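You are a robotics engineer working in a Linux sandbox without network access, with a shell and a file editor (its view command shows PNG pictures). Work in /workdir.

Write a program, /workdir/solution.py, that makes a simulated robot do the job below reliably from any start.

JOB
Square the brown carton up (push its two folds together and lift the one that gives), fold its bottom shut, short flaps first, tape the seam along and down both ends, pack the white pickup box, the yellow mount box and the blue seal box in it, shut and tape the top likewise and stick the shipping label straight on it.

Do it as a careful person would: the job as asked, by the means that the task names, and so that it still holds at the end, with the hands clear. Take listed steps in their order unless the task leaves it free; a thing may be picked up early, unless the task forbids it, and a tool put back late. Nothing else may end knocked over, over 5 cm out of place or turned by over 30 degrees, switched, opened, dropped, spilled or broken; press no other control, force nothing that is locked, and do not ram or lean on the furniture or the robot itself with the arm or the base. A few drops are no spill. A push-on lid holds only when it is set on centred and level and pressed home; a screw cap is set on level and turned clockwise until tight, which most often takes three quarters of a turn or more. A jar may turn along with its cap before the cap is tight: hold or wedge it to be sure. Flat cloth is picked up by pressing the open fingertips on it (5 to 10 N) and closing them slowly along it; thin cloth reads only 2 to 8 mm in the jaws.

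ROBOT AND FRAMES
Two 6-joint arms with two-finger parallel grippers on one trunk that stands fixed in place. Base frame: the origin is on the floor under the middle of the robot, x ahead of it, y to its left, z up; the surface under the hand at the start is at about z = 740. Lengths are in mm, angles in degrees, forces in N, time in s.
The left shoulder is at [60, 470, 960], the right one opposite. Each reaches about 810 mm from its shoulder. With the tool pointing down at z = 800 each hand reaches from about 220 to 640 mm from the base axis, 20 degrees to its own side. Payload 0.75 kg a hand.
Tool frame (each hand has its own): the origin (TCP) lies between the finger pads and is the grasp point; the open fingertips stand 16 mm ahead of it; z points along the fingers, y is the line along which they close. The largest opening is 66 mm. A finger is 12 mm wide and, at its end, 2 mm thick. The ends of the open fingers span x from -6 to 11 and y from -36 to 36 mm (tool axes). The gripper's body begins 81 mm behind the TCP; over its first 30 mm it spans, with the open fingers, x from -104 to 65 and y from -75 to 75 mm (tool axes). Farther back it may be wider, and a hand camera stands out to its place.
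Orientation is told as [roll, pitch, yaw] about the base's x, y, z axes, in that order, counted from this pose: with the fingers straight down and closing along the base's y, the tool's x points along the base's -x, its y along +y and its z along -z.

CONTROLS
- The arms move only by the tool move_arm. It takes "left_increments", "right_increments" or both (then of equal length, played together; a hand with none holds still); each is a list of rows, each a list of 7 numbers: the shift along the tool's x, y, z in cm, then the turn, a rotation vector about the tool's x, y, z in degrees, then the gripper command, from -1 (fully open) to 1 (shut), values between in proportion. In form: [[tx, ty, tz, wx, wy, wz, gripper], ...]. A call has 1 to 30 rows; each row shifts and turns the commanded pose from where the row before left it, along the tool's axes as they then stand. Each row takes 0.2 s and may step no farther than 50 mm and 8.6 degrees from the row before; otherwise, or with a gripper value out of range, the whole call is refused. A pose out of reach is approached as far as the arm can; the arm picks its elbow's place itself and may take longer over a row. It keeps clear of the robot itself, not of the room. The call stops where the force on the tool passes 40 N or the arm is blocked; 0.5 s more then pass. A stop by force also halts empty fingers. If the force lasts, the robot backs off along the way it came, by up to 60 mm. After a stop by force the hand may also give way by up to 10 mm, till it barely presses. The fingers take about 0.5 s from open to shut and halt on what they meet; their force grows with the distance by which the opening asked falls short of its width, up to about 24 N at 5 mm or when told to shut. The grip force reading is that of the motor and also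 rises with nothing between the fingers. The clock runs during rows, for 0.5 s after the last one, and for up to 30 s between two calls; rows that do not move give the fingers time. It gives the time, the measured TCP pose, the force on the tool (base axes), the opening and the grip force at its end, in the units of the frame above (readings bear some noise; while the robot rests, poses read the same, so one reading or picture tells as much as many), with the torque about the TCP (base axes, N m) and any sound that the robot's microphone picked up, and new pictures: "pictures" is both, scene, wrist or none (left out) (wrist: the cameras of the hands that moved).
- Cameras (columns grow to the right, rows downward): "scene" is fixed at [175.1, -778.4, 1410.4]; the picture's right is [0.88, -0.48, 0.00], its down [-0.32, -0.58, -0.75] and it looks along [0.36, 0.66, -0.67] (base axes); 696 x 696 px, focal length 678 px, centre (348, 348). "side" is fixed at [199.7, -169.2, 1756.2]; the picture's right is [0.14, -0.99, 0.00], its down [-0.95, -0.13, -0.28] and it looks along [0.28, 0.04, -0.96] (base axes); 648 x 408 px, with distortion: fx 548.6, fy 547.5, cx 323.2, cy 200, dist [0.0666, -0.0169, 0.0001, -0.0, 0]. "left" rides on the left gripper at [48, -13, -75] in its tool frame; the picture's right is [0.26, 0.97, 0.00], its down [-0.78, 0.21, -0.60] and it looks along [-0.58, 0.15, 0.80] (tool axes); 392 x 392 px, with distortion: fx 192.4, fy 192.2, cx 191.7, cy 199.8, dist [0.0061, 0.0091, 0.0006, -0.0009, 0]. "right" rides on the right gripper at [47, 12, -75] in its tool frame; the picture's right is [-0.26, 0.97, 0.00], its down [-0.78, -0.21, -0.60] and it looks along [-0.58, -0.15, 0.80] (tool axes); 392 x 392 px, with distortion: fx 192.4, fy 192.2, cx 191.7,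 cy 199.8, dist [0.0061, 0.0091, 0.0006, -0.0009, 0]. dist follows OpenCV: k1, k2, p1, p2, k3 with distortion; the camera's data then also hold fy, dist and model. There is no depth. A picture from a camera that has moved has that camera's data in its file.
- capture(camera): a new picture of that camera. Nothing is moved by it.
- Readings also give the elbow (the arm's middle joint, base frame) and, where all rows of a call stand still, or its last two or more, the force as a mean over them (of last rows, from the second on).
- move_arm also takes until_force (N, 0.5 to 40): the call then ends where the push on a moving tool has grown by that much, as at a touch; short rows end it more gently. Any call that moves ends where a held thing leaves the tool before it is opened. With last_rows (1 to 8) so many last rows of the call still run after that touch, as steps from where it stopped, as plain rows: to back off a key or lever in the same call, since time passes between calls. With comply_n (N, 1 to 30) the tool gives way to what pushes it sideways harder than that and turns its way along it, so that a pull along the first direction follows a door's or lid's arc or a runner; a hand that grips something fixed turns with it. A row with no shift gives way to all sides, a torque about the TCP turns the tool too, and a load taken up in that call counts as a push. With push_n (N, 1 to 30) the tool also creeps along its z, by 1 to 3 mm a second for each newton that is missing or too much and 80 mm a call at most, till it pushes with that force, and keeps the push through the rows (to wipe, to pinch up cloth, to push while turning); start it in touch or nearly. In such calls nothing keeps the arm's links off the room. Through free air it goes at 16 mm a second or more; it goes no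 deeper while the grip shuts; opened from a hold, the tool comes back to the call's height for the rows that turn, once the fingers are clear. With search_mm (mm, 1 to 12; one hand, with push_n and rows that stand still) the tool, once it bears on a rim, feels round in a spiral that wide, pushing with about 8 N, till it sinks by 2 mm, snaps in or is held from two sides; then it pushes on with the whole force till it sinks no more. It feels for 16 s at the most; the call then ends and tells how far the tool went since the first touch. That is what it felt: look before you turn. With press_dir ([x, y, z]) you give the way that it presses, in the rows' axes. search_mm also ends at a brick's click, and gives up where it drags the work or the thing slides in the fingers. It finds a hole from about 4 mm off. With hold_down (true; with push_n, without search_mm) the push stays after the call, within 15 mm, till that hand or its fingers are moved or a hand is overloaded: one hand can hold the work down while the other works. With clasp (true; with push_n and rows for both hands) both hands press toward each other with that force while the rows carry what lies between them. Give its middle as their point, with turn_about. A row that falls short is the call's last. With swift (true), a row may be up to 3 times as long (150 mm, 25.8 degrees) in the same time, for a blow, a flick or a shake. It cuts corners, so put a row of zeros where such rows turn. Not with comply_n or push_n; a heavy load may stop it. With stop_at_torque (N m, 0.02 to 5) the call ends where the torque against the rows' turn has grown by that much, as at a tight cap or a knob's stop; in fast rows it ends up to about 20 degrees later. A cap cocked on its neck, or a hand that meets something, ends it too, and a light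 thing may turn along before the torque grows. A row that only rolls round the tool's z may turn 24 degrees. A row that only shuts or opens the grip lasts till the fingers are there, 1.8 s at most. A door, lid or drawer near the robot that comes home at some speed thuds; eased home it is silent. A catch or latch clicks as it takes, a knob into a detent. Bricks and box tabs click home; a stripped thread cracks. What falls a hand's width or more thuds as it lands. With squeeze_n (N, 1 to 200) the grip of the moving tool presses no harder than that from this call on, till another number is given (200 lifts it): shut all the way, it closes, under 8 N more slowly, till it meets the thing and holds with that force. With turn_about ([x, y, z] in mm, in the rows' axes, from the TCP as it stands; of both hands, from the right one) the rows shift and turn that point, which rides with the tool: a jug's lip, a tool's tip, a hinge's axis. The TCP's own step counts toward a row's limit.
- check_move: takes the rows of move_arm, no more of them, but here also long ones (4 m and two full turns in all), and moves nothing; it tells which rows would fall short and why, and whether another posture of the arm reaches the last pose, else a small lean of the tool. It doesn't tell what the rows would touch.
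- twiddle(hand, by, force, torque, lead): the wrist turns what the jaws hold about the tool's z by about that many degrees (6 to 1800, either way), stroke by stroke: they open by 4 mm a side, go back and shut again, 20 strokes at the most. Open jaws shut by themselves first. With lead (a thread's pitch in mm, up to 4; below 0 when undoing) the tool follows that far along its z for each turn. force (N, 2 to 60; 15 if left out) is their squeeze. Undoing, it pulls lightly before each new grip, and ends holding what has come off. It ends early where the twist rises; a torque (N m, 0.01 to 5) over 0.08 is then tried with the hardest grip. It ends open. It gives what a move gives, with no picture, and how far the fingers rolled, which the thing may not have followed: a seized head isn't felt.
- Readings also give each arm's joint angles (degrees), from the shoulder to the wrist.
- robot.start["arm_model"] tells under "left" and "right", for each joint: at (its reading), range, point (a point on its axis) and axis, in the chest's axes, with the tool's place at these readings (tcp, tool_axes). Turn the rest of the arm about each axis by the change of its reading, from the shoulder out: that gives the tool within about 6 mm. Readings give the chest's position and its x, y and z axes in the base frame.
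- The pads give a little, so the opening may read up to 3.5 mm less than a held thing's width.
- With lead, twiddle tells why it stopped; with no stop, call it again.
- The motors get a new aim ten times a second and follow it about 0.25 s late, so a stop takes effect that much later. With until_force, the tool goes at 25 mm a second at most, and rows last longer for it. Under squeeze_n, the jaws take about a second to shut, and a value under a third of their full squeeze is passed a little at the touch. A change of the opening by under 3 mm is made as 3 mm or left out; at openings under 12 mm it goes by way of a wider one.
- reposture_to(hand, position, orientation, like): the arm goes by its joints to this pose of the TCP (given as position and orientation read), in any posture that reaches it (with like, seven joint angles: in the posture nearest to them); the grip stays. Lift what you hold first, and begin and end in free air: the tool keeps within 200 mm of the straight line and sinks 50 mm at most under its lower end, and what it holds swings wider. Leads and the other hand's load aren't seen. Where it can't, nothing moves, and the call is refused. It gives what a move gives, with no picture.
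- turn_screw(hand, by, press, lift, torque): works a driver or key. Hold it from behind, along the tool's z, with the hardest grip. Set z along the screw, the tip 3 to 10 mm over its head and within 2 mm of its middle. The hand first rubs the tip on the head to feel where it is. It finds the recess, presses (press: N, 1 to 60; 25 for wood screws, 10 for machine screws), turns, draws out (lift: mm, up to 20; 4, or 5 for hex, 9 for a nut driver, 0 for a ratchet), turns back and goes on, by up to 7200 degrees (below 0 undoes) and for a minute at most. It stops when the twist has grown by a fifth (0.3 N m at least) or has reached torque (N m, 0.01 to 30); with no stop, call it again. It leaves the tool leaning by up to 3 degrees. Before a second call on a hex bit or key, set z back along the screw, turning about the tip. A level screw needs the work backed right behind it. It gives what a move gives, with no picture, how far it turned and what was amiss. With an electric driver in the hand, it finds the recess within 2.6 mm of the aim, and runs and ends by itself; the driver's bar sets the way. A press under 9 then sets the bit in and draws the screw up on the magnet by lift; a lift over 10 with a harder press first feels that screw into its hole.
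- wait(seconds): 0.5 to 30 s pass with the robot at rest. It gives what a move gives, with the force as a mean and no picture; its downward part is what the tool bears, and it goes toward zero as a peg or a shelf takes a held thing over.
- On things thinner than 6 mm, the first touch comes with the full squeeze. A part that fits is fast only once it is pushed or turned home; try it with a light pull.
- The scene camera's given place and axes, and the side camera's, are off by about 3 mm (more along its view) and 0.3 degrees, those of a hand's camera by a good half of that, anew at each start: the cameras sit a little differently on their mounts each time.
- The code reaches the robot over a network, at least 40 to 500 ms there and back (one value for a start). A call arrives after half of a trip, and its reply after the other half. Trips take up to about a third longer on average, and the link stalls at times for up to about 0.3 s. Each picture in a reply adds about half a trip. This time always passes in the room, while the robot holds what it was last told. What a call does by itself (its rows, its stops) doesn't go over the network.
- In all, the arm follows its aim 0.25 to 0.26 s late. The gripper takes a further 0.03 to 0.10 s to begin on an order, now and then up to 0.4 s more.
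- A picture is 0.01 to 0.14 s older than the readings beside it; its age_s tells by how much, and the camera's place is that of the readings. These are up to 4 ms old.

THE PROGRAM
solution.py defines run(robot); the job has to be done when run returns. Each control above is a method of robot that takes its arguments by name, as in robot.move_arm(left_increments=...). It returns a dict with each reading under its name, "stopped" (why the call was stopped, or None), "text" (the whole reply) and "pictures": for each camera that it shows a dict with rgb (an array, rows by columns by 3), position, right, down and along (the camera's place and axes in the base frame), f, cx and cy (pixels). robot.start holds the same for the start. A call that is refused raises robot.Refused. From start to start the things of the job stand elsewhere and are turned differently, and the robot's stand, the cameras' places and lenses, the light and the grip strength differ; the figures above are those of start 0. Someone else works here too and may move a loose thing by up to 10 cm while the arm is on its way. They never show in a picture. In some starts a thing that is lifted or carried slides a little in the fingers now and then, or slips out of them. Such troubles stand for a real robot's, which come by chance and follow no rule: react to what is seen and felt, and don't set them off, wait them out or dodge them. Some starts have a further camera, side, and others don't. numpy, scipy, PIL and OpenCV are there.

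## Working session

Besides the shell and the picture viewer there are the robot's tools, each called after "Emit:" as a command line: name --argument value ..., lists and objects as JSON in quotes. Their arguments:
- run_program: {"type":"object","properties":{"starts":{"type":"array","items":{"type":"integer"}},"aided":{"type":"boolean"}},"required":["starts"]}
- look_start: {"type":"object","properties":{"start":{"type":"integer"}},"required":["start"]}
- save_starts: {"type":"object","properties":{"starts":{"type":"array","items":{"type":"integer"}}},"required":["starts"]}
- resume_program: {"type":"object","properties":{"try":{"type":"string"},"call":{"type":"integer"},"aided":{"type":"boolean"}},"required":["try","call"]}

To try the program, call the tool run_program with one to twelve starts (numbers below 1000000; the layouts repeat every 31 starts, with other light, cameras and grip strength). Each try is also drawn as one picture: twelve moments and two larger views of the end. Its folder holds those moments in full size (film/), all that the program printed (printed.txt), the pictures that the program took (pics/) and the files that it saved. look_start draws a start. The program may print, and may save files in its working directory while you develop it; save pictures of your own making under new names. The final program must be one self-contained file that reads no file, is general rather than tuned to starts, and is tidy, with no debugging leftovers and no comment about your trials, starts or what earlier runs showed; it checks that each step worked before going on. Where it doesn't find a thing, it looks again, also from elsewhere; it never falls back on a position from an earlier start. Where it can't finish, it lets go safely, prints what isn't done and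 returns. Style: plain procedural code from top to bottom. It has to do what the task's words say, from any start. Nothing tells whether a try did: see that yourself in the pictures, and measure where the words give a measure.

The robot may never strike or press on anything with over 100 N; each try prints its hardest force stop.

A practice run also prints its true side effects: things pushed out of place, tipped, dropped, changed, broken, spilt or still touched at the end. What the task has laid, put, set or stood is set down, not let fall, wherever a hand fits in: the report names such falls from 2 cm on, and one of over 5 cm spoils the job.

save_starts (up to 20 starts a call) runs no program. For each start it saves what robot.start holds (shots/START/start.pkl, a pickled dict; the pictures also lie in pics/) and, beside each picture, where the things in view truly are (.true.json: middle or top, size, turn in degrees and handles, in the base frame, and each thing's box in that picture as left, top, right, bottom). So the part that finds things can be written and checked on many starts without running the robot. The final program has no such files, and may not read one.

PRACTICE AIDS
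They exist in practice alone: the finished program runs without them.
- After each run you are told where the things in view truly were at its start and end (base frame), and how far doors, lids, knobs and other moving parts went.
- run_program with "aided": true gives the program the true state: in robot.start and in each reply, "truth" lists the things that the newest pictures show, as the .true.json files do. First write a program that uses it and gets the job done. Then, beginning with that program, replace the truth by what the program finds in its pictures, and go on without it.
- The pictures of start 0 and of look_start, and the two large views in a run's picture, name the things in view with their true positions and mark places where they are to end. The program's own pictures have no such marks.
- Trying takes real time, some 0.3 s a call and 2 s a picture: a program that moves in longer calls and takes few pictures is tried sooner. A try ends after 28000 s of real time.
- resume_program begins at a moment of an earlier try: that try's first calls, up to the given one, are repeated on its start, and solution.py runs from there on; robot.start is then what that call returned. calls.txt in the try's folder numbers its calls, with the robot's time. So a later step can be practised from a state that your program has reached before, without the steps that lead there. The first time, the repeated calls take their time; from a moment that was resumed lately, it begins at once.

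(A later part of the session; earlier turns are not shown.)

```bash
cd /workdir; cat dev/p/3_survey.py dev/p/4_handling.py dev/p/9_run.py
```

```text
# ---------------------------------------------------------------- finding the things

WORKSPACE = (130, -720), (800, 640)
UNSEEN = [cuboid((0, -900, 700), (900, 900, 830)), cuboid((590, -900, 700), (900, 900, 1010))]


def gun_stencil(x, y):
    out = np.minimum(np.hypot(x - 37, y - 7.5) - 38, np.maximum(np.abs(x + 86) - 65, np.abs(y + 20) - 12))
    return out < 0, (out >= 0) & (out < 14)


def leaflet_stencil(x, y):
    inside = (np.abs(x - 30) < 30) & (np.abs(y) < 210)
    return inside, (np.abs(x - 15) < 45) & (np.abs(y) < 240) & ~inside


def box_look(name, tint):
    """The sides of a box may lie in deep shadow, so that only its top has the tint."""
    length, width, height = BOXES[name]
    top = cuboid((-length / 2, -width / 2, height - 0.5), (length / 2, width / 2, height))
    return tint, height, oblong(length, width, 12), [[top], SHAPES[name]], range(-90, 90, 6)


# Of each thing: its tint, the height and the stencil of that tint from above, the tinted shapes and its turns.
LOOKS = {FEEDER: (white, 75, oblong(114, 76, 14), [[LABEL]], range(-90, 90, 5)),
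         GUN: (red, 48, gun_stencil, [GUN_RED], range(-180, 180, 4)),
         **{name: box_look(name, tint) for name, tint in zip(BOXES, (white, yellow, blue))}}


def footprint(frame, solids):
    return cv2.convexHull(corners(placed(frame, solids)).reshape(-1, 3)[:, :2].astype(np.float32))[:, 0]


def blot(evidence, points, but=()):
    """The evidence without the cells on which known things stand."""
    evidence, cell = evidence.copy(), points[1, 0, 0] - points[0, 0, 0]
    for name, thing in things.items():
        if name not in but and thing.frame is not None:
            for part in [thing.solids] if name == CARTON else ([solid] for solid in thing.solids):
                cells = (footprint(thing.frame, part) - points[0, 0, :2]) / cell
                cv2.fillConvexPoly(evidence, np.round(cells[:, ::-1]).astype(np.int32), 0)
    return evidence


def locate(name, views, area=WORKSPACE, least_support=0.55):
    """The frame of a thing that the views show within the area, or None."""
    tint, height, stencil, shapes, yaws = LOOKS[name]
    evidence, points = from_above(views, tint, TABLE + height, area, 3)
    in_reach = np.min([np.linalg.norm((points - shoulder)[..., :2], axis=2) for shoulder in SHOULDER.values()], 0) < 720
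    evidence, found = blot(evidence * in_reach, points, [name]), []

    def with_stickers(view):
        return np.maximum(tint(view), white(view)) if name in BOXES else tint(view)

    def shape(values):
        return placed(shifted(on_table(*values[:3]), values[3] * Z), solids)

    for _ in range(3):
        guess, merit = best_place(evidence, points, stencil, 175 if name == GUN else 80, yaws)
        evidence = evidence * (np.linalg.norm(points[..., :2] - guess[:2], axis=2) > 45)
        for turn, solids in product((0, -14, 14), shapes) if merit > 0.25 else ():
            values, support, in_sight = fit_shape(views, with_stickers, shape, [*guess + (0, 0, turn), 0],
                                                  np.array([5, 5, 5, 2]), reaches=(8, 5, 3, 2.5))
            if support >= least_support and in_sight > 25:
                found.append((merit + support, *values[:3]))
            if support > 0.85:
                break
    note(name, np.array(max(found)[1:]) if found else np.zeros(3), max(found)[0] if found else 0.0)
    return on_table(*max(found)[1:]) if found else None


def look_at(side, target, tilt, towards, distance, high=15):
    """A view of the target from about that direction and distance, in the handiest posture that has room."""
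    solids, choice = obstacles(), []
    for lean, turn, roll, back in product((0, 12, -12, 25), (0, 25, -25), range(-135, 181, 45), (0, 50)):
        joints = joints_for(side, gaze(target, tilt + lean, towards + turn, roll, distance + back, high))
        if margin(joints) > 6 and joints[2] > 15:
            cost = abs(lean) + abs(turn) * sin(abs(tilt)) + back / 4 + np.abs(joints - joints_aimed(side)).max() / 12
            choice.append((cost, joints))
    for _, joints in sorted(choice, key=lambda entry: entry[0]):
        if clearance(side, [joints], solids) > 30:
            return view_from(side, joints)
    raise OutOfSight(f"the {side} hand finds no place to look from")


def side_of(point):
    return LEFT if point[1] > 0 else RIGHT


def sweep(side, spots):
    rest(OTHER[side])
    views = []
    for x, y, tilt, roll in spots:
        goal = gaze(np.array([x, -SIGN[side] * y, TABLE]), tilt, 0, SIGN[side] * roll, 350)
        if room_for([{side: goal}]) > 15:
            views.append(view_from(side, goal))
    return views


def survey():
    """Views of the whole table within reach."""
    spots = (240, 520, -10, 0), (420, 500, 8, 20), (620, 380, 25, 0), (460, 150, 15, 0), (250, 220, -8, -20)
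    return sweep(LEFT, spots) + sweep(RIGHT, spots)


def second_survey():
    """Views of the table from elsewhere."""
    spots = (330, 600, 0, 80), (560, 520, 20, -70), (330, 380, 0, -80), (560, 220, 22, 60), (330, 90, 5, 70)
    return sweep(RIGHT, spots) + sweep(LEFT, spots)


def calibration_views(side, target, count=7):
    """Views of the target from postures that differ as much as they can."""
    rest(OTHER[side])
    solids, choice = obstacles(), []
    for tilt, turn, roll, distance in product((5, 25, 45), range(-60, 61, 30), range(-135, 181, 45), (190, 280)):
        joints = joints_for(side, gaze(target, tilt, bearing(target - SHOULDER[side]) + turn, roll, distance))
        if margin(joints) > 12 and joints[2] > 25 and joints[4] > 20 and clearance(side, [joints], solids) > 50:
            choice.append(joints)
    weight, chosen = np.array([3, 3, 2, 1.2, 1.2, 0.6]), [np.median(choice, axis=0)]
    for _ in range(count):
        chosen.append(max(choice, key=lambda joints: min(norm((joints - other) * weight) for other in chosen)))
    return [view_from(side, joints) for joints in sorted(chosen[1:], key=lambda joints: joints[5])]


def spot_flat_carton(views):
    evidence, points = from_above(views, lambda view: 2 * brown(view) - 0.5, TABLE + 8, WORKSPACE, 8)
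    stencil = oblong(LONG + SHORT, 2 * (HINGE["front"] + FLAP), 40)
    place, merit = best_place(evidence, points, stencil, 290, range(-180, 0, 4))
    return place if merit > 0.35 else None


def calibrate(views, place):
    """Finds the errors of the joints' readings and of the cameras' and arms' mounts from the flat carton's outline."""
    boxes = corners(FLAT_SHAPE)

    def scene(values):
        for side, own in zip(SIDES, values[3:].reshape(2, -1)):
            arms[side].offset, arms[side].mount = own[:6], arms[side].lens @ pose(own[6:9], rotation(own[9:12]))
            mounting[side] = pose(own[12:15]) @ turned(rotation([*own[15:], 0]), SHOULDER[side])
        return [camera_of(view) for view in views], apply(on_table(*values[:3]), boxes)

    spread = np.array([25, 25, 6] + 2 * ([4] * 6 + [1.5] * 3 + [0.2] * 3 + [2.5] * 3 + [0.4] * 2))
    values, support, _ = fit(views, brown, scene, [*place] + [0] * 34, spread, reaches=(30, 20, 12, 6, 3, 2.5))
    scene(values)
    return values[:3], support


def slot_first(views, place):
    """The flat carton's place, turned so that the slots of its upper layer lie on the side of its negative x."""
    def dark(x):
        slots = apply(on_table(*place), [(x, y, 3 * CARD) for y in (-105, -90, -75, 75, 90, 105)])
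        shades = []
        for view in views:
            pixels = project(view, camera_of(view), slots)[0]
            shades += list(sample(view.red, pixels)[sample(view.hidden, pixels, 0, 1) == 0])
        return -np.median(shades)
    return place if dark((SHORT - LONG) / 2) > dark((LONG - SHORT) / 2) else place + (0, 0, 180)


def find_table(views):
    """Notes the outline of the table's top, and the leaflet that stands on it."""
    evidence, points = from_above(views, tabletop, TABLE, ((100, -800), (880, 800)), 5)
    top = cv2.morphologyEx((evidence > 0.5).astype(np.uint8), cv2.MORPH_OPEN, np.ones((5, 5), np.uint8))
    _, parts, sizes, _ = cv2.connectedComponentsWithStats(top)
    top = np.isin(parts, 1 + np.flatnonzero(sizes[1:, cv2.CC_STAT_AREA] > 1500))
    world.table = cv2.convexHull(points[top][:, :2].astype(np.float32))
    covered = np.zeros(top.shape)
    cv2.fillConvexPoly(covered, cv2.convexHull(np.argwhere(top)[:, ::-1].astype(np.int32)), 1)
    place, merit = best_place(blot(covered * (1 - evidence), points), points, leaflet_stencil, 250, range(-40, 41, 2))
    note(LEAFLET, place, merit)
    if merit > 0.6:
        things[LEAFLET] = SimpleNamespace(frame=on_table(*place), solids=SHAPES[LEAFLET])


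def inside_table(point):
    return cv2.pointPolygonTest(world.table, (float(point[0]), float(point[1])), True)


def find_things():
    things.clear()
    for side, arm in arms.items():
        arm.offset, arm.mount, mounting[side] = np.zeros(6), arm.lens, np.eye(4)
    things["unseen"] = SimpleNamespace(frame=np.eye(4), solids=UNSEEN)
    views = survey()
    if spot_flat_carton(views) is None:
        views += second_survey()
    place = spot_flat_carton(views)
    if place is None:
        raise Trouble("the flat carton is not in sight")
    for side in (RIGHT, LEFT):
        views += calibration_views(side, np.array([*place[:2], TABLE]))
    place, support = calibrate(views, place)
    note("calibrated", place, support)
    if support < 0.85:
        raise Trouble("the views of the flat carton do not agree")
    views = [develop(view) for view in views]
    del things["unseen"]
    things[CARTON] = SimpleNamespace(upright=False, skew=FLAT, flaps={}, others=[])
    set_carton(slot_first(views, place))
    for name in LOOKS:
        things[name] = SimpleNamespace(frame=None, solids=SHAPES[name])
    for name in (FEEDER, GUN):
        things[name].frame = locate(name, views, least_support=0.3)
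    find_table(views)
    for name in BOXES:
        things[name].frame = locate(name, views, least_support=0.15)
    for name in LOOKS:
        if things[name].frame is None:
            search(name)
    for name in BOXES:
        side = side_of(things[name].frame[:2, 3])
        rest(OTHER[side])
        inspect(name, side)


def search(name):
    views = []
    for look in (second_survey, survey):
        views += look()
        frame = locate(name, views, least_support=0.15 if name in BOXES else 0.3)
        if frame is not None:
            things[name].frame = frame
            return
    raise Trouble(f"the {name} is not in sight")


def inspect(name, side):
    """Looks at a thing from just above, or from elsewhere if glare hides it, and follows it up if it has been moved."""
    thing, ways = things[name], ((5, 0, 0), (30, 0, 60), (28, 80, 40), (28, -80, 40), (-15, 0, 80))
    distance = 190 if name == GUN else 120
    for attempt, (tilt, turn, back) in enumerate(2 * ways):
        if attempt == len(ways):
            search(name)
        for _ in range(3):
            middle, frame = apply(thing.frame, LOOKS[name][1] * Z), None
            with suppress(OutOfSight):
                view = look_at(side, middle, tilt, bearing(middle - SHOULDER[side]) + turn, distance + back)
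                frame = locate(name, [view], (middle[:2] - 290, middle[:2] + 290))
            if frame is None:
                break
            thing.frame = frame
            if norm(frame[:2, 3] - middle[:2]) < 25:
                return
    raise Trouble(f"the {name} is not clearly seen")


def note(*values):
    pass



# ---------------------------------------------------------------- picking up and putting down

GRIP_DEPTH = 13
GUN_HANDLE, GUN_GRIP = 22, np.array([-48.0, -20, 24])


def gun_hold(droop=40):
    """The gun's frame in the tool's; it is gripped at a slant, and can pivot between the pads."""
    return pose(orientation=ry(-droop) @ np.diag([1.0, -1, -1])) @ pose(-GUN_GRIP)


def holds_for(name):
    """The ways to hold a thing, each as its frame in the tool's frame."""
    if name == GUN:
        return [gun_hold()]
    length, width, height = BOXES[name]
    hold = pose((TIP[0] + (length - width) / 8, 0, TIP[2] - GRIP_DEPTH + height), DOWN)
    return [hold @ pose(orientation=rz(turn)) for turn in range(0, 360, 90 if length == width else 180)]


def grasp_room(name, side, frame, hold):
    tool = frame @ inverse(hold)
    return room_for([{side: tool}, {side: shifted(tool, 45 * Z)}], [name, "table"])


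def over(side, tool, height):
    return eased(side, shifted(tool, height * Z))


def slide_free(name, side):
    """Presses on a box that stands too close to something to be gripped, and drags it away."""
    frame, goal, (length, _, height) = things[name].frame, free_place(name, []), BOXES[name]
    if goal is None:
        raise Trouble(f"there is no free place for the {name}")
    shift = goal[:3, 3] - frame[:3, 3]

    def room(tool):
        return room_for([{side: shifted(tool, step)} for step in (45 * Z, 0 * Z, shift / 2, shift)], [name, "table"])

    jaws([side], 22)
    slants = [(0, 0), *((14, towards) for towards in range(0, 360, 90))]
    tools = [frame @ leaning(np.array([along * length, 0, height]), tilt, towards, towards + roll)
             for along, (tilt, towards), roll in product((0, -0.22, 0.22), slants, (90, 270, 0, 180))]
    tool = max(tools, key=lambda tool: min(room(tool), 8))
    if room(tool) < 1:
        raise Trouble(f"the {side} hand cannot get at the {name}")
    travel(side, over(side, tool, 70))
    go({side: shifted(tool, 12 * Z)}, step=12)
    move({side: pushing(side, tool, -6 * Z)}, step=6)
    aim = shift
    for _ in range(2):
        move({side: pushing(side, shifted(tool, aim), 3 * unit(shift) - 6 * Z)}, step=6)
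        slid = (tool_now(side) - tool)[:3, 3] * (1, 1, 0)
        aim = aim + np.clip(shift - slid, -20, 20)
    things[name].frame = shifted(frame, slid)
    move({side: shifted(tool_now(side), 15 * Z)}, {side: over(side, tool_now(side), 70)}, step=10)
    jaws([side], OPEN)


def pick(name, side, later=lambda hold: 999):
    """Takes a thing up; later(hold) tells how much room that hold leaves where the thing is to go."""
    thing, arm, last_place = things[name], arms[side], np.zeros(2)
    width = GUN_HANDLE if name == GUN else BOXES[name][1]
    jaws([side], OPEN)
    for _ in range(6):
        inspect(name, side)
        hold = max(holds_for(name), key=lambda hold: min(grasp_room(name, side, thing.frame, hold), later(hold)))
        if name in BOXES and grasp_room(name, side, thing.frame, hold) < 3:
            slide_free(name, side)
            continue
        tool = thing.frame @ inverse(hold)
        travel(side, over(side, tool, 70))
        go({side: shifted(tool, (45 if name == GUN else 32) * Z)}, step=15)
        middle = thing.frame[:2, 3]
        frame = locate(name, [snapshot(side)], (middle - 200, middle + 200), 0.45)
        # Glare can hide it from here; then it is enough that it has stayed where it was at the last approach.
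        if frame is None and norm(middle - last_place) < 8:
            frame = thing.frame
        last_place = middle
        if frame is not None and norm(frame[:2, 3] - middle) < 10:
            grasps = [frame @ inverse(other) for other in holds_for(name)]
            tool = min(grasps, key=lambda grasp: apart(grasp, tool, 1, 1))
            go({side: shifted(tool, 25 * Z)}, step=10)
            lower(side, tool)
            if tool_now(side)[2, 3] < tool[2, 3] + 7:
                if grip([side], width, 200 if name == GUN else 10):
                    arm.held, arm.hold, arm.origin = name, hold, tool @ hold
                    arm.load, thing.frame = apply(hold, wire(thing.solids, 15)), None
                    if name == GUN and world.home_of_gun is None:
                        world.home_of_gun = arm.origin
                    move({side: over(side, tool, 60)}, step=10)
                    return
                jaws([side], OPEN)
        move({side: over(side, tool, 70)}, step=20)
    raise Trouble(f"the {name} could not be gripped")


def lower(side, tool):
    """Takes the hand straight to a pose near by, with the allowance for sag that its aim has now."""
    move({side: shifted(tool, tool_aimed(side)[:3, 3] - tool_now(side)[:3, 3])}, step=7)


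def carry(name, side, use, later=lambda hold: 999):
    """Takes a thing up, unless it is in the hand, and uses it; where it slips out, takes it up again."""
    for tries_left in (2, 1, 0):
        try:
            if arms[side].held is None:
                pick(name, side, later)
            return use()
        except Dropped as why:
            if not tries_left:
                raise
            say(f"Taking it up again: {why}.")
            withdraw([side], 50 * Z)


def let_go(side, opening=OPEN):
    arm = arms[side]
    things[arm.held].frame = on_table(*place_of(tool_now(side) @ arm.hold))
    arm.held = arm.load = None
    jaws([side], opening)


def put(side, frame):
    """Sets the held thing down on the table."""
    arm = arms[side]
    tool = frame @ inverse(arm.hold)
    travel(side, over(side, tool, 100 if arm.held == GUN else 70))
    go({side: shifted(tool, (60 if arm.held == GUN else 20) * Z)}, step=15)
    move({side: tool}, step=8)
    if tool_now(side)[2, 3] > tool[2, 3] + 3:
        lower(side, shifted(tool, -2 * Z))
    let_go(side)
    move({side: shifted(tool, 35 * Z)}, {side: over(side, tool, 80)}, step=15)


def free_place(name, zones):
    """The nearest place for a thing that is on the table, out of the zones, and where a hand can get at it."""
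    thing, side, solids = things[name], mover_of(name), obstacles([name, "table"]) + zones
    x, y, yaw = place_of(thing.frame)
    outline_of_thing, choice = wire(thing.solids, 25), []
    turns = range(-45, 46, 15) if name == GUN else (0, 45, 90, 135)
    for spot in product(range(270, 660, 20), range(-640, 641, 20), yaw + np.array(turns)):
        if 230 < norm(spot[:2] - SHOULDER[side][:2]) < 530 and inside_table(spot) > 45:
            choice.append((norm(np.subtract(spot, (x, y, yaw))), spot))
    for room, (_, spot) in product((28, 12), sorted(choice)):
        frame = on_table(*spot)
        if (gap(apply(frame, outline_of_thing), solids) > room
                and min(map(inside_table, footprint(frame, thing.solids))) > 10
                and max(grasp_room(name, side, frame, hold) for hold in holds_for(name)) > room / 2):
            return frame
    return None


def mover_of(name):
    return LEFT if name == GUN else side_of(things[name].frame[:2, 3] + (0, 100))


def in_the_way(zones):
    return [name for name in (GUN, *BOXES) if gap(apply(things[name].frame, wire(things[name].solids, 15)), zones) < 0]


def clear(zones):
    """Moves the boxes and the gun that are in the zones out of them."""
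    for name in in_the_way(zones):
        side, frame = mover_of(name), free_place(name, zones)
        if frame is None:
            raise Trouble(f"there is no free place for the {name}")
        rest(OTHER[side])
        carry(name, side, lambda: put(side, frame), lambda hold: grasp_room(name, side, frame, hold))


# ---------------------------------------------------------------- the job

def work_zones():
    """The room that the carton and the hands need while it stands."""
    return placed(on_table(*world.spot, 0), [*disc((0, 0), 160, 0, 300, 4), cuboid((-90, -260, 30), (110, 260, 300))])


def squaring_zones(start, place):
    """The room that the flat carton needs on its way, and the hands at its folds."""
    flat = [cuboid((-195, -136, 0), (195, 136, 300))]
    return ([zone for step in np.linspace(start, place, 6) for zone in placed(on_table(*step), flat)]
            + placed(on_table(*place), [cuboid((-330, -75, 0), (330, 95, 300))]))


def make_room():
    """Chooses where to work, and moves what is in the way there."""
    start = place_of(things[CARTON].frame)
    start[2] = ACROSS + wrap(start[2] - ACROSS)
    edge = 400 - inside_table((400, 0))
    x = max(edge + 85, 388)
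    world.spot = np.array([x, SHOULDER[LEFT][1] - np.sqrt(565 ** 2 - (x - SHOULDER[LEFT][0]) ** 2)])
    movable, choice, least = [GUN, *BOXES], [], max(edge + 100, 405)
    for x, y, world.dodge in product(least + np.array([0, 10, 25]), range(-105, 31, 15), (0, 25)):
        place = np.array([x, y, ACROSS])
        fold, but = left_fold(place, FLAT), [CARTON, "table", *movable]
        if gap(apply(on_table(*place), wire(FLAT_SHAPE, 40)), obstacles(but)) > 8:
            room = room_for([{RIGHT: at_right_fold(fold, LONG + SHORT + 15, 0)}], but)
            zones = squaring_zones(start, place) + work_zones()
            cost = 20 * max(0, 22 - room) + 50 * len(in_the_way(zones)) + norm(place - start) / 4 + abs(x - 415)
            choice.append((cost + 1.5 * max(y + 95, 0) + 2 * world.dodge, place, world.dodge, zones))
    for _, world.flat_place, world.dodge, zones in sorted(choice, key=lambda entry: entry[0]):
        if all(free_place(name, zones) is not None for name in in_the_way(zones)):
            note("plan", round(edge), world.spot, start, world.flat_place, world.dodge)
            return clear(zones)
    raise Trouble("the table has no room for the work")


def turn_over():
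    if is_shut(OPEN_END):
        tip_over()
    stand_up()


def put_gun_back():
    gun, home = things[GUN], world.home_of_gun
    if apart(gun.frame, home, 20, 12) > 1:
        for shift in (0, 60, 120, 180, 240):
            spot = world.spot - (0, shift)
            frame = carton_frame((*spot, ACROSS), True, things[CARTON].solids) if shift else things[CARTON].frame
            if gap(apply(home, wire(gun.solids, 15)), placed(frame, things[CARTON].solids)) > 20:
                break
        if shift:
            turn_to(ACROSS, spot)
        rest(RIGHT)
        carry(GUN, LEFT, lambda: put(LEFT, home))


STEPS = [("find the things", find_things), ("make room", make_room), ("square the carton up", square_up),
         ("stand it bottom up", stand_up), ("shut and tape its bottom", shut_and_tape), ("turn it over", turn_over),
         ("pack the boxes", pack_boxes), ("shut and tape its top", shut_and_tape), ("stick the label on", stick_label),
         ("put the tape gun back", put_gun_back), ("take the hands away", lambda: rest(*SIDES))]


def free_hands():
    """Takes the push off both hands, lets go of card, backs them off and puts back what they hold."""
    if CARTON in things:
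        world.doubtful = [solid for state in things[CARTON].others for solid in solids_of(state)]
    for side, arm in arms.items():
        with suppress(Trouble):
            move({side: tool_now(side)}, step=10)
            if arm.held is None and arm.opening > arm.jaws + 1.5:
                jaws([side], arm.opening + 30)
    for side, arm in arms.items():
        for shift in (40 * (Z if arm.held else -tool_aimed(side)[:3, 2]), 60 * Z, 60 * Z, 60 * Z):
            if clearance(side, [joints_now(side)], obstacles()) < (80 if arm.held else 25):
                with suppress(Trouble):
                    withdraw([side], shift)
    for side in sorted(SIDES, key=lambda side: arms[side].held is not None):
        arm = arms[side]
        if arm.held:
            arm.hold = gun_hold() if arm.held == GUN else arm.hold
            put(side, arm.origin)
        rest(side)


def accomplish(what, step):
    """Does a step; where it goes wrong, frees the hands, sees what has become of the carton and goes on from there."""
    for attempt in range(4):
        try:
            if attempt:
                free_hands()
                if CARTON in things:
                    measure_carton(in_doubt=True)
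            step()
            return True
        except (Trouble, ValueError, cv2.error) as why:
            say(f"Could not {what}: {why}.")
    return False


def run(robot):
    wake(robot)
    for number, (what, step) in enumerate(STEPS):
        if not accomplish(what, step):
            with suppress(Trouble):
                free_hands()
            say("Not done: " + ", ".join(what for what, _ in STEPS[number:]) + ".")
            break
    else:
        say("The carton is packed, taped and labelled.")
    for flaw in world.flaws:
        say(f"Not as it should be: {flaw}.")
```

```bash
cd /workdir; cat dev/p/5_erect.py; cat dev/h.py
```

```text
# ---------------------------------------------------------------- erecting the carton

ACROSS = -90.0  # the carton's yaw when its long walls face the robot


def carton_views():
    carton, views = things[CARTON], []
    middle = carton.frame[:3, 3]
    for side in sorted(SIDES, key=lambda side: -np.abs(joints_aimed(side) - REST).max()):
        tilt = 15 if carton.skew < 15 else 45
        views.append(look_at(side, middle, tilt, bearing(middle - SHOULDER[side]), 290, -10))
        rest(side)
    return views


def overlap(views, state):
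    """The share of the carton's picture in that state, and of the brown round it, that is both."""
    both = either = 0
    for view in views:
        shape = paint(view, camera_of(view), corners(solids_of(state)))
        seen = (cv2.dilate(shape, np.ones((41, 41), np.uint8)) > 0) & (view.hidden == 0)
        card, shape = brown(view)[seen] > 0.3, shape[seen] > 0
        both, either = both + (card & shape).sum(), either + (card | shape).sum()
    return both / max(either, 3000)


def moved(state, shift):
    return SimpleNamespace(**{**vars(state), "place": state.place + shift})


def fit_carton(views, state):
    """Fits the carton's place, skew and bent flaps to the views, from a state on; gives the merit and the new state."""
    bent = [flap for flap, angle in state.flaps.items() if angle < 75]

    def fitted(values):
        flaps = {**state.flaps, **dict(zip(bent, values[4:]))}
        return SimpleNamespace(place=values[:3], upright=state.upright, skew=values[3], flaps=flaps)

    values, support, _ = fit_shape(views, brown, lambda values: solids_of(fitted(values)),
                                   [*state.place, state.skew, *map(state.flaps.get, bent)],
                                   np.array([15, 15, 5, 3 if state.upright else 8] + [6] * len(bent)))
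    return overlap(views, fitted(values)) + support / 4, fitted(values)


def measure_carton(in_doubt=False):
    """Finds the carton anew with both hands' cameras, in the state that it should be in, or else in another one."""
    carton, views = things[CARTON], carton_views()
    states = [carton_state(), *carton.others]

    def best(starts):
        results = [fit_carton(views, start) for start in starts]
        return max(results, key=lambda result: result[0] + 0.03 * (result[1].upright == carton.upright))

    def sought(state):
        shifts = product(range(-90, 91, 30), range(-90, 91, 30), range(-40, 41, 20))
        return max((moved(state, shift) for shift in shifts), key=lambda start: overlap(views[:2], start))

    merit, state = best(states if in_doubt else states[:1])
    if merit < 1.04:
        merit, state = best([*states, *map(sought, states)])
    if merit < 0.96:
        views += second_survey()
        evidence, points = from_above(views, lambda view: 2 * brown(view) - 0.5, TABLE + 80, WORKSPACE, 8)
        place, _ = best_place(evidence, points, oblong(LONG, SHORT, 40), 180, state.place[2] + np.arange(-90, 90, 10))
        states += [moved(other, place - other.place) for other in states]
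        merit, state = best([state, *states, *map(sought, states)])
    note(CARTON, [*state.place, state.skew, *(a for a in state.flaps.values() if a < 75)], merit)
    if merit < 0.9:
        raise Trouble("the carton is not as expected")
    carton.upright, carton.skew, carton.flaps = state.upright, max(state.skew, FLAT), state.flaps
    carton.others, world.doubtful = [], []
    set_carton(state.place)


def pressing_flat(place, sides, lead):
    """Open fingertips on the flat carton; the hands stand side by side when it has turned by `lead` more."""
    frame, spacing = on_table(*place) @ pose(orientation=rz(lead)), 98 * (len(sides) - 1)
    tools = {side: leaning((SIGN[side] * spacing, -spacing / 4, 3.4 * CARD), 0, 90 + 20 * SIGN[side]) for side in sides}
    return {side: eased(side, frame @ tool) for side, tool in tools.items()}


def drag(start, end, sides, lead):
    """Slides the flat carton over the table under the pressing fingertips."""
    stage = pressing_flat(start, sides, lead)
    jaws(sides, OPEN)
    bring({side: over(side, tool, 45) for side, tool in stage.items()})
    go(raised(stage, 12), step=12)
    lags = {side: (tool_aimed(side)[:3, 3] - tool_now(side)[:3, 3]) * (1, 1, 0) for side in sides}
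    count = int(max(norm((end - start)[:2]) / 25, abs(end[2] - start[2]) / 10)) + 1
    for share in (0, *shares(count), 1, 1):
        stage = pressing_flat(start + (end - start) * share, sides, lead)
        move({side: pushing(side, shifted(stage[side], lags[side]), -5.5 * Z) for side in sides}, step=9)
        for side in sides:
            lag = lags[side] + 0.7 * (apply(stage[side], TIP) - apply(tool_now(side), TIP)) * (1, 1, 0)
            lags[side] = lag / max(1, norm(lag) / 45)
    move({side: pushing(side, tool_now(side), -4 * Z) for side in sides}, step=12)
    move({side: over(side, tool_now(side), 50) for side in sides}, step=15)
    set_carton(end)


def next_drag(start, goal):
    """The stroke that takes the flat carton nearest to its goal, of those that have room."""
    solids, edges, choice = obstacles([CARTON, "table", "stand"]), wire(FLAT_SHAPE[::3] + FLAT_SHAPE[1::3], 40), []
    turn = np.clip(goal[2] - start[2], -35, 35)
    for along, sideways, turning, sides in product((1, 0.5, 0), (1, 0.5, 0), (1, 0.5, 0), (SIDES, [RIGHT], [LEFT])):
        end = start + np.array([along, sideways, 0]) * (goal - start) + (0, 0, turning * turn)
        if (len(sides) == 2 or not turning) and norm((end - start) * (1, 1, 4)) > 8:
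            choice.append((norm((goal - end) * (1, 1, 4)) + 20 * (len(sides) == 1), end, sides))
    for _, end, sides in sorted(choice, key=lambda entry: entry[0]):
        places, lead = np.linspace(start, end, 4), ACROSS - (start[2] + end[2]) / 2
        stages = [pressing_flat(place, sides, lead) for place in places]
        if (max(abs(tool[2, 2] + 1) for stage in stages for tool in stage.values()) < 1 - cos(12)
                and min(gap(apply(on_table(*place), edges), solids) for place in places[1:]) > 3
                and room_for(stages, [CARTON, "table"]) > 10):
            return end, sides, lead
    raise Trouble("the flat carton cannot be slid into place")


def slide_into_place():
    for _ in range(9):
        measure_carton()
        start = place_of(things[CARTON].frame)
        start[2] = ACROSS + wrap(start[2] - ACROSS)
        if (np.abs(world.flat_place - start) < (12, 15, 5)).all():
            return
        drag(start, *next_drag(start, world.flat_place))
    raise Trouble("the flat carton does not follow the fingers")


def left_fold(place, skew):
    """The frame on the table under the fold at the left end of the front wall."""
    return on_table(*place) @ pose(-(LONG + SHORT * cos(skew)) / 2 * X)


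def at_left_fold(fold, x, z):
    return fold @ leaning((x - 3, 0, z), 50, 0, 90, at=TIP - 2 * Y)


def at_right_fold(fold, x, z):
    return fold @ leaning((x + 8.5, -world.dodge, z), 46, 180 - world.dodge, at=TIP_EDGE)


def push_folds_together(force):
    """Squeezes the flat carton between its folds, lifts the right one and swings it up, sliding it to the middle."""
    fold, width = left_fold(place_of(things[CARTON].frame), FLAT), LONG + SHORT
    slide, floor = np.clip(fold[1, 3] - 85, 0, 120), dict.fromkeys(SIDES, 0)

    def apart_by(out, z):
        return {LEFT: at_left_fold(fold, -out, z), RIGHT: at_right_fold(fold, width + out, z)}

    def squeeze(x, z, push, press=0, slid=0):
        """Gives the distance between the fingertips that this leads to."""
        left = at_left_fold(fold, slid, floor[LEFT] + 5 * (slid > 0))
        right = at_right_fold(fold, x + slid, floor[RIGHT] + z)
        move({LEFT: pushing(LEFT, left, push * fold[:3, 0] + (2 * fold[:3, 0] if slid > 0 else -2.5 * Z)),
              RIGHT: pushing(RIGHT, right, -push * fold[:3, 0] - press * Z)}, step=6)
        tips = [apply(inverse(fold) @ tool_now(side), TIP) for side in SIDES]
        note("squeeze", push, *tips)
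        return norm(tips[1] - tips[0])

    def swing_up(skew, push):
        return squeeze(LONG + SHORT * cos(skew), SHORT * sin(skew) - 8, push, slid=slide * max(skew - 45, 0) / 52)

    jaws(SIDES, 0)
    bring(apart_by(15, 70))
    go(apart_by(10, 12))
    stage = apart_by(7, 0)
    move({side: pushing(side, stage[side], -6 * Z) for side in SIDES}, step=4)
    floor = {side: tool_now(side)[2, 3] - stage[side][2, 3] for side in SIDES}
    note("floor", *floor.values())
    for push in (force, force + 3):
        for out, part in ((7, 0), (0, 0.25), (0, 0.6), (0, 1)):
            span = squeeze(width + 2 * out, 0, part * push, 2.5, -out)
        squeeze(width, 5, push)
        squeeze(width, 15, push)
        for skew, part in ((14, 0.75), (22, 0.5), (32, 0.3)):
            given = span - swing_up(skew, part * push)
        if given > 5:
            break
        squeeze(width, 10, 8)
    if 5 < given < 24:
        for skew, push in ((45, 4), (48, 4), (60, 3), (75, 2), (88, 2), (97, 2)):
            swing_up(skew, push)
        away = (15, 150), (45, 165), (60, 200)
        move(*({RIGHT: at_right_fold(fold, slide + LONG + out, z)} for out, z in away), step=6)
        things[CARTON].skew = 38.0
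        set_carton(place_of(fold @ pose((slide + (LONG + SHORT * cos(38)) / 2) * X)))
    else:
        move({side: tool_now(side) for side in SIDES}, step=6)
        withdraw([RIGHT], 70 * Z + 20 * fold[:3, 0])
    withdraw([LEFT], 22 * Z - 20 * fold[:3, 0])
    withdraw([LEFT], 95 * Z - 50 * fold[:3, 0])


def overbend():
    """Swings the walls well past square, so that they spring back to square."""
    carton = things[CARTON]
    fold, start = left_fold(place_of(carton.frame), carton.skew), min(carton.skew, 85)

    def fork(skew, tilt=18, inward=58, lift=0, push=0, press=0):
        corner = np.array([LONG + 6 + SHORT * cos(skew) - inward, 0, 2 * CARD + SHORT * sin(skew) + lift])
        tool = fold @ leaning(corner, tilt, 180, 90, at=np.array([0, OPEN / 2 + 1, TIP[2]]))
        return {RIGHT: pushing(RIGHT, eased(RIGHT, tool), -push * fold[:3, 0] - press * Z)}

    jaws([LEFT], 0)
    jaws([RIGHT], OPEN)
    bring({LEFT: at_left_fold(fold, -35, 40), **fork(start, 32, 35, 60)})
    go({LEFT: at_left_fold(fold, -12, 10)})
    move({LEFT: pushing(LEFT, at_left_fold(fold, -4, 2), 2 * fold[:3, 0])}, step=5)
    move(fork(start, 32, 35, 8), step=8)
    move(*(fork(skew, 32, 50, 5, 3) for skew in np.linspace(start + 2, 90, 6)), step=8)
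    move(fork(92, push=3, press=7), step=8)
    move({LEFT: at_left_fold(fold, -30, 15)}, {LEFT: at_left_fold(fold, -150, 200)}, step=20)
    rest(LEFT)
    there, back = ((110, 18), (125, 15), (139, 11)), ((135, 14, 12), (120, 24, 16), (100, 30, 20), (80, 30, 25))
    move(*(fork(skew, tilt, 58 - (skew - 90) / 5, push=2, press=6) for skew, tilt in there), step=8)
    note("overbent", apply(inverse(fold) @ tool_now(RIGHT), TIP))
    move(*(fork(skew, tilt, 50, lift) for skew, tilt, lift in back), step=8)
    withdraw([RIGHT], 90 * Z + 50 * fold[:3, 0])
    carton.skew = 85.0
    set_carton(place_of(fold @ pose((LONG + SHORT * cos(85)) / 2 * X)))


def square_up():
    carton = things[CARTON]
    for force in (22, 22, 23, 24, 24, 24):
        if carton.skew > 64:
            return
        if carton.skew < 15:
            slide_into_place()
        foresee(*({"skew": skew} for skew in (FLAT, 20, 55, 75)))
        if carton.skew < 15:
            push_folds_together(force)
        else:
            overbend()
        measure_carton(in_doubt=True)
    raise Trouble("the carton does not stay square")


def stand_up():
    """Takes the lying carton by the short flaps of its open end, pulls it square and stands it on its far end."""
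    carton = things[CARTON]
    if carton.upright:
        return
    square_up()
    start = carton.frame
    end = carton_frame((*world.spot, ACROSS), True, carton.solids)
    edge = np.array([0, end[2, 3] - TABLE, -SHORT / 2 - CARD])

    def pinch(frame, tilt=45, back=0, skew=91):
        wall = np.array([cos(skew), 0, sin(skew)])
        way = sin(tilt) * Y - cos(tilt) * wall
        middle = OPEN_END * (HINGE["left"] + FLAP - 15) * Y - 5 * wall - back * way
        return {side: frame @ aimed(middle + SIGN[side] * (LONG / 2 * X + CARD / 2 * np.cross(Y, wall)), way,
                                    np.cross(wall, Y), PAD) for side in SIDES}

    def tipped(angle):
        return end @ turned(rx(angle), edge)

    def carried(share):
        frame = blend(start, tipped(25), share)
        frame = shifted(frame, (TABLE - apply(frame, edge)[2] + min(15, 60 * share)) * Z)
        return pinch(frame, skew=np.interp(share, (0, 0.5), (carton.skew, 91)))

    foresee({"upright": True, "skew": 89.0, "place": place_of(end)})
    jaws(SIDES, 36)
    bring(raised(pinch(start, 45, 75, carton.skew), 50))
    move(pinch(start, 45, 75, carton.skew))
    go(pinch(start, 45, 35, carton.skew))
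    go(pinch(start, 45, 0, carton.skew), step=12)
    if not grip(SIDES, CARD, 10):
        raise Trouble("a short flap is not between the fingers")
    move(*map(carried, shares(12)), step=20, turn=8)
    move(pinch(tipped(25)), step=8)
    jaws(SIDES, 0, 3)
    move(*(raised(pinch(tipped(angle), 70 - angle), -5) for angle in (16, 8, 0)), step=8, pause=2)
    jaws(SIDES, 33)
    move({side: eased(side, shifted(tool, (-10, 0, 45)), 2) for side, tool in pinch(end, 85).items()})
    carton.upright, carton.skew = True, 89.0
    set_carton(place_of(end))
    measure_carton()
    if not carton.upright:
        raise Trouble("the carton does not stand")
# dev harness: taps the robot, logs, keeps views and truth, checkpoints
import os; os.environ['OMP_NUM_THREADS']=os.environ['OPENBLAS_NUM_THREADS']='1'
import sys,os,pickle,time,traceback,copy,glob,numpy as np,cv2
cv2.setNumThreads(1)
sys.path.insert(0,'/workdir/dev')
import prog as P, lay
from scipy.spatial.transform import Rotation as Rot
np.set_printoptions(suppress=True,precision=0,linewidth=250)
D=dict(calls=0,truth={},first={},views=[],log=[],clock=0.,tag='',last={},scene=set())
def fmt(x):
    if isinstance(x,(float,np.floating)): return '%.2f'%x if abs(x)<1.5 else '%.0f'%x
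    if isinstance(x,(np.ndarray,tuple,list)): return '['+' '.join('%.0f'%v if not isinstance(v,str) else v for v in np.ravel(x))+']'
    return str(x)
def log(*a):
    with open('log.txt','a') as f: f.write('%d %.0f '%(D['calls'],D['clock'])+' '.join(map(fmt,a))+'\n')
def _say(t):
    tb=sys.exc_info()[2]; log('SAY',t,str([(x.name,x.lineno) for x in traceback.extract_tb(tb) if x.name!='g'][1:]) if tb else '')
    if tb: scene('trouble')
P.say=_say
class Tap:
    def __init__(s,r): s.r=r; s.start=r.start; s.Refused=r.Refused; s.see(r.start)
    def see(s,r):
        D['clock']=r.get('clock',D['clock'])
        if r.get('truth') and (r.get('pictures') or not D['last']):
            D['last']={t['name']:t for t in r['truth']}; D['truth'].update(D['last'])
            if D['tag'] in('','find_things'):
                for k,t in D['last'].items(): D['first'].setdefault(k,t)
    def __getattr__(s,n):
        def f(**k):
            r=getattr(s.r,n)(**k); D['calls']+=1; s.see(r)
            D['log'].append((D['calls'],n,D['tag'],{a:b for a,b in r.items() if a not in('pictures','text','truth')},{s:a.sent.copy() for s,a in P.arms.items()}))
            if r.get('stopped'): log('STOP',r['stopped'][:100])
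            if r.get('heard') and 'rip' not in str(r['heard']): log('heard',str(r['heard'])[:60])
            return r
        return f
def true_carton(t=None):
    t=t or D['last']; X,Y,Z=np.eye(3); th=next((t['brown carton %s wall'%n]['now'] for n in('left','right') if 'brown carton %s wall'%n in t),87)
    e=np.array([P.cos(th),0,P.sin(th)]); n=np.array([-e[2],0,e[0]]); A=[];B=[]
    for k,m in {'front':-75*e-1.75*Z,'back':75*e+1.75*Z,'left':-110*X+1.75*n,'right':110*X-1.75*n}.items():
        w=t.get('brown carton' if k=='front' else f'brown carton {k} wall')
        if w: A.append(m); B.append(w['centre'])
        for end,s in(('bottom',-1),('top',1)):
            w=t.get(f'brown carton {k} {end} flap')
            if w and 'pivot' in w: A.append(m+s*Y*P.HINGE[k]); B.append(w['pivot'])
    if len(A)<3: return None,th
    A=np.array(A);B=np.array(B,float); R=Rot.align_vectors(B-B.mean(0),A-A.mean(0))[0].as_matrix(); return P.pose(B.mean(0)-R@A.mean(0),R),th
def carton_text():
    K,th=true_carton(); t=D['last']
    return 'true '+(fmt(P.place_of(K))+' z%.0f'%K[2,3] if K is not None else '')+' sk%.0f '%th+' '.join(n[13]+n.split()[3][0].upper()+'%.0f'%v['now'] for n,v in sorted(t.items(),key=lambda x:x[0].split()[::-1]) if 'flap' in n and 'now' in v and abs(v['now'])>1.5)
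def scene(tag=''):
    p=P.world.robot.capture(camera='scene')['pictures']['scene']; cv2.imwrite('s%04d_%s.jpg'%(D['calls'],tag.replace(' ','_')),p['rgb'][...,::-1]); log('scene',tag,carton_text())
def note(*a):
    x=()
    if a[0]==P.CARTON: x=(carton_text(),)
    elif a[0] in lay.NAMES:
        F=lay.frame(D['truth'],a[0])
        if F is not None:
            e=a[1]-P.place_of(F); e[2]=P.wrap(e[2],360 if a[0]==P.GUN else 90 if 'blue' in a[0] else 180); x=('err',e)
    log(*a,*x)
    if a[0] in D['scene']: scene(a[0])
P.note=note
_snap=P.snapshot
def snapshot(side,*a,**k):
    v=_snap(side,*a,**k); w=P.SimpleNamespace(**{k:x for k,x in vars(v).items() if k not in('colour','red','green','blue','hidden')})
    w.truth=D['last']; w.tag=D['tag']; w.call=D['calls']; w.hold=getattr(P.arms[side],'hold',None); w.carton=copy.deepcopy(P.things.get(P.CARTON)); D['views'].append(w); return v
P.snapshot=snapshot
def state(): return dict(arms=P.arms,things=P.things,mounting=P.mounting,world={k:v for k,v in vars(P.world).items() if k!='robot'},calls=D['calls'],truth=D['truth'],first=D['first'])
def wrapf(name):
    f=getattr(P,name)
    def g(*a,**k):
        old,D['tag']=D['tag'],name; log('>>',name,*[x for x in a if isinstance(x,str)]); pickle.dump(state(),open('ck%d.pkl'%D['calls'],'wb'))
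        try: return f(*a,**k)
        finally: D['tag']=old
    setattr(P,name,g); P.STEPS[:]=[(s[0],g if s[1] is f else s[1],*s[2:]) for s in P.STEPS]
for n in 'find_things make_room pick put drag push_folds_together overbend stand_up swing fold_short_flaps start_back_flap shut_long_flaps run_tape tip_over spread_long_flaps pack stick_label put_gun_back free_hands search tape_is_whole hold_shut_carton peel_label lay_label'.split():
    if hasattr(P,n): wrapf(n)
def restore(robot,run,call):
    d=pickle.load(open(glob.glob(f'/workdir/runs/{run}*')[0]+f'/ck{call}.pkl','rb'))
    P.arms.update(d['arms']); P.things.update(d['things']); P.mounting.update(d['mounting']); vars(P.world).update(doubtful=[],flaws=[],label='on its feeder'); vars(P.world).update(d['world']); P.world.robot=robot
    for a in P.arms.values(): vars(a).setdefault('least',-1)
    if P.CARTON in P.things: vars(P.things[P.CARTON]).setdefault('others',[])
    D.update(calls=call,truth=d['truth'],first=d['first'],tag='resumed')
def steps(a,b=None):
    for s in P.STEPS[a:b]:
        if not P.accomplish(*s): log('GAVE UP',s[0]); return
def guard(f):
    def run(robot):
        t=time.time(); r=Tap(robot)
        try: f(r)
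        except Exception as e:
            tb=traceback.extract_tb(sys.exc_info()[2]); log('ERROR',str([(x.name,x.lineno) for x in tb[1:] if x.name!='g']),repr(e))
            try: scene('error')
            except Exception: pass
        log('end, real %.0f s, cpu %.0f'%(time.time()-t,time.process_time())); pickle.dump(dict(state(),views=D['views'],log=D['log']),open('data.pkl','wb'))
    return run
def true_roller():
    """true roller place, lean and roll in the seam's frame (aided, takes a scene picture)"""
    r=P.world.robot.capture(camera='scene'); t={x['name']:x for x in r['truth']}; g=t.get('red tape gun')
    if not g: return ('unseen',)
    K=true_carton(t)[0]; S=P.seam_frame() ; c,h=P.apply(P.inverse(S),[g['centre'],g['handles'][0]])
    G=(P.inverse(S)@P.tool_now('left')@P.arms['left'].hold)[:3,:3]; C,H=np.array([0,0,29.]),np.array([-93,-20,29.])
    zt=P.unit(G[:,2]*(1,1,0))*P.sin(g['tilt'])+P.Z*P.cos(g['tilt'])
    R=Rot.align_vectors([P.unit(h-c),zt],[P.unit(H-C),P.Z],[5,1])[0].as_matrix()
    return 'TRUE',c+R@(P.ROLLER-C),'l%.0f'%P.bearing((-R[2,0],-R[0,0])),'tilt',g['tilt'],'o%.1f'%P.arms['left'].opening,'K',(P.apply(P.inverse(S),K[:3,3])[:2] if K is not None else '')
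def watch_roller():
    def n(*a):
        if a[0]=='roller': log('r',a[2],a[4][:9],*true_roller())
        else: note(*a)
    P.note=n
```

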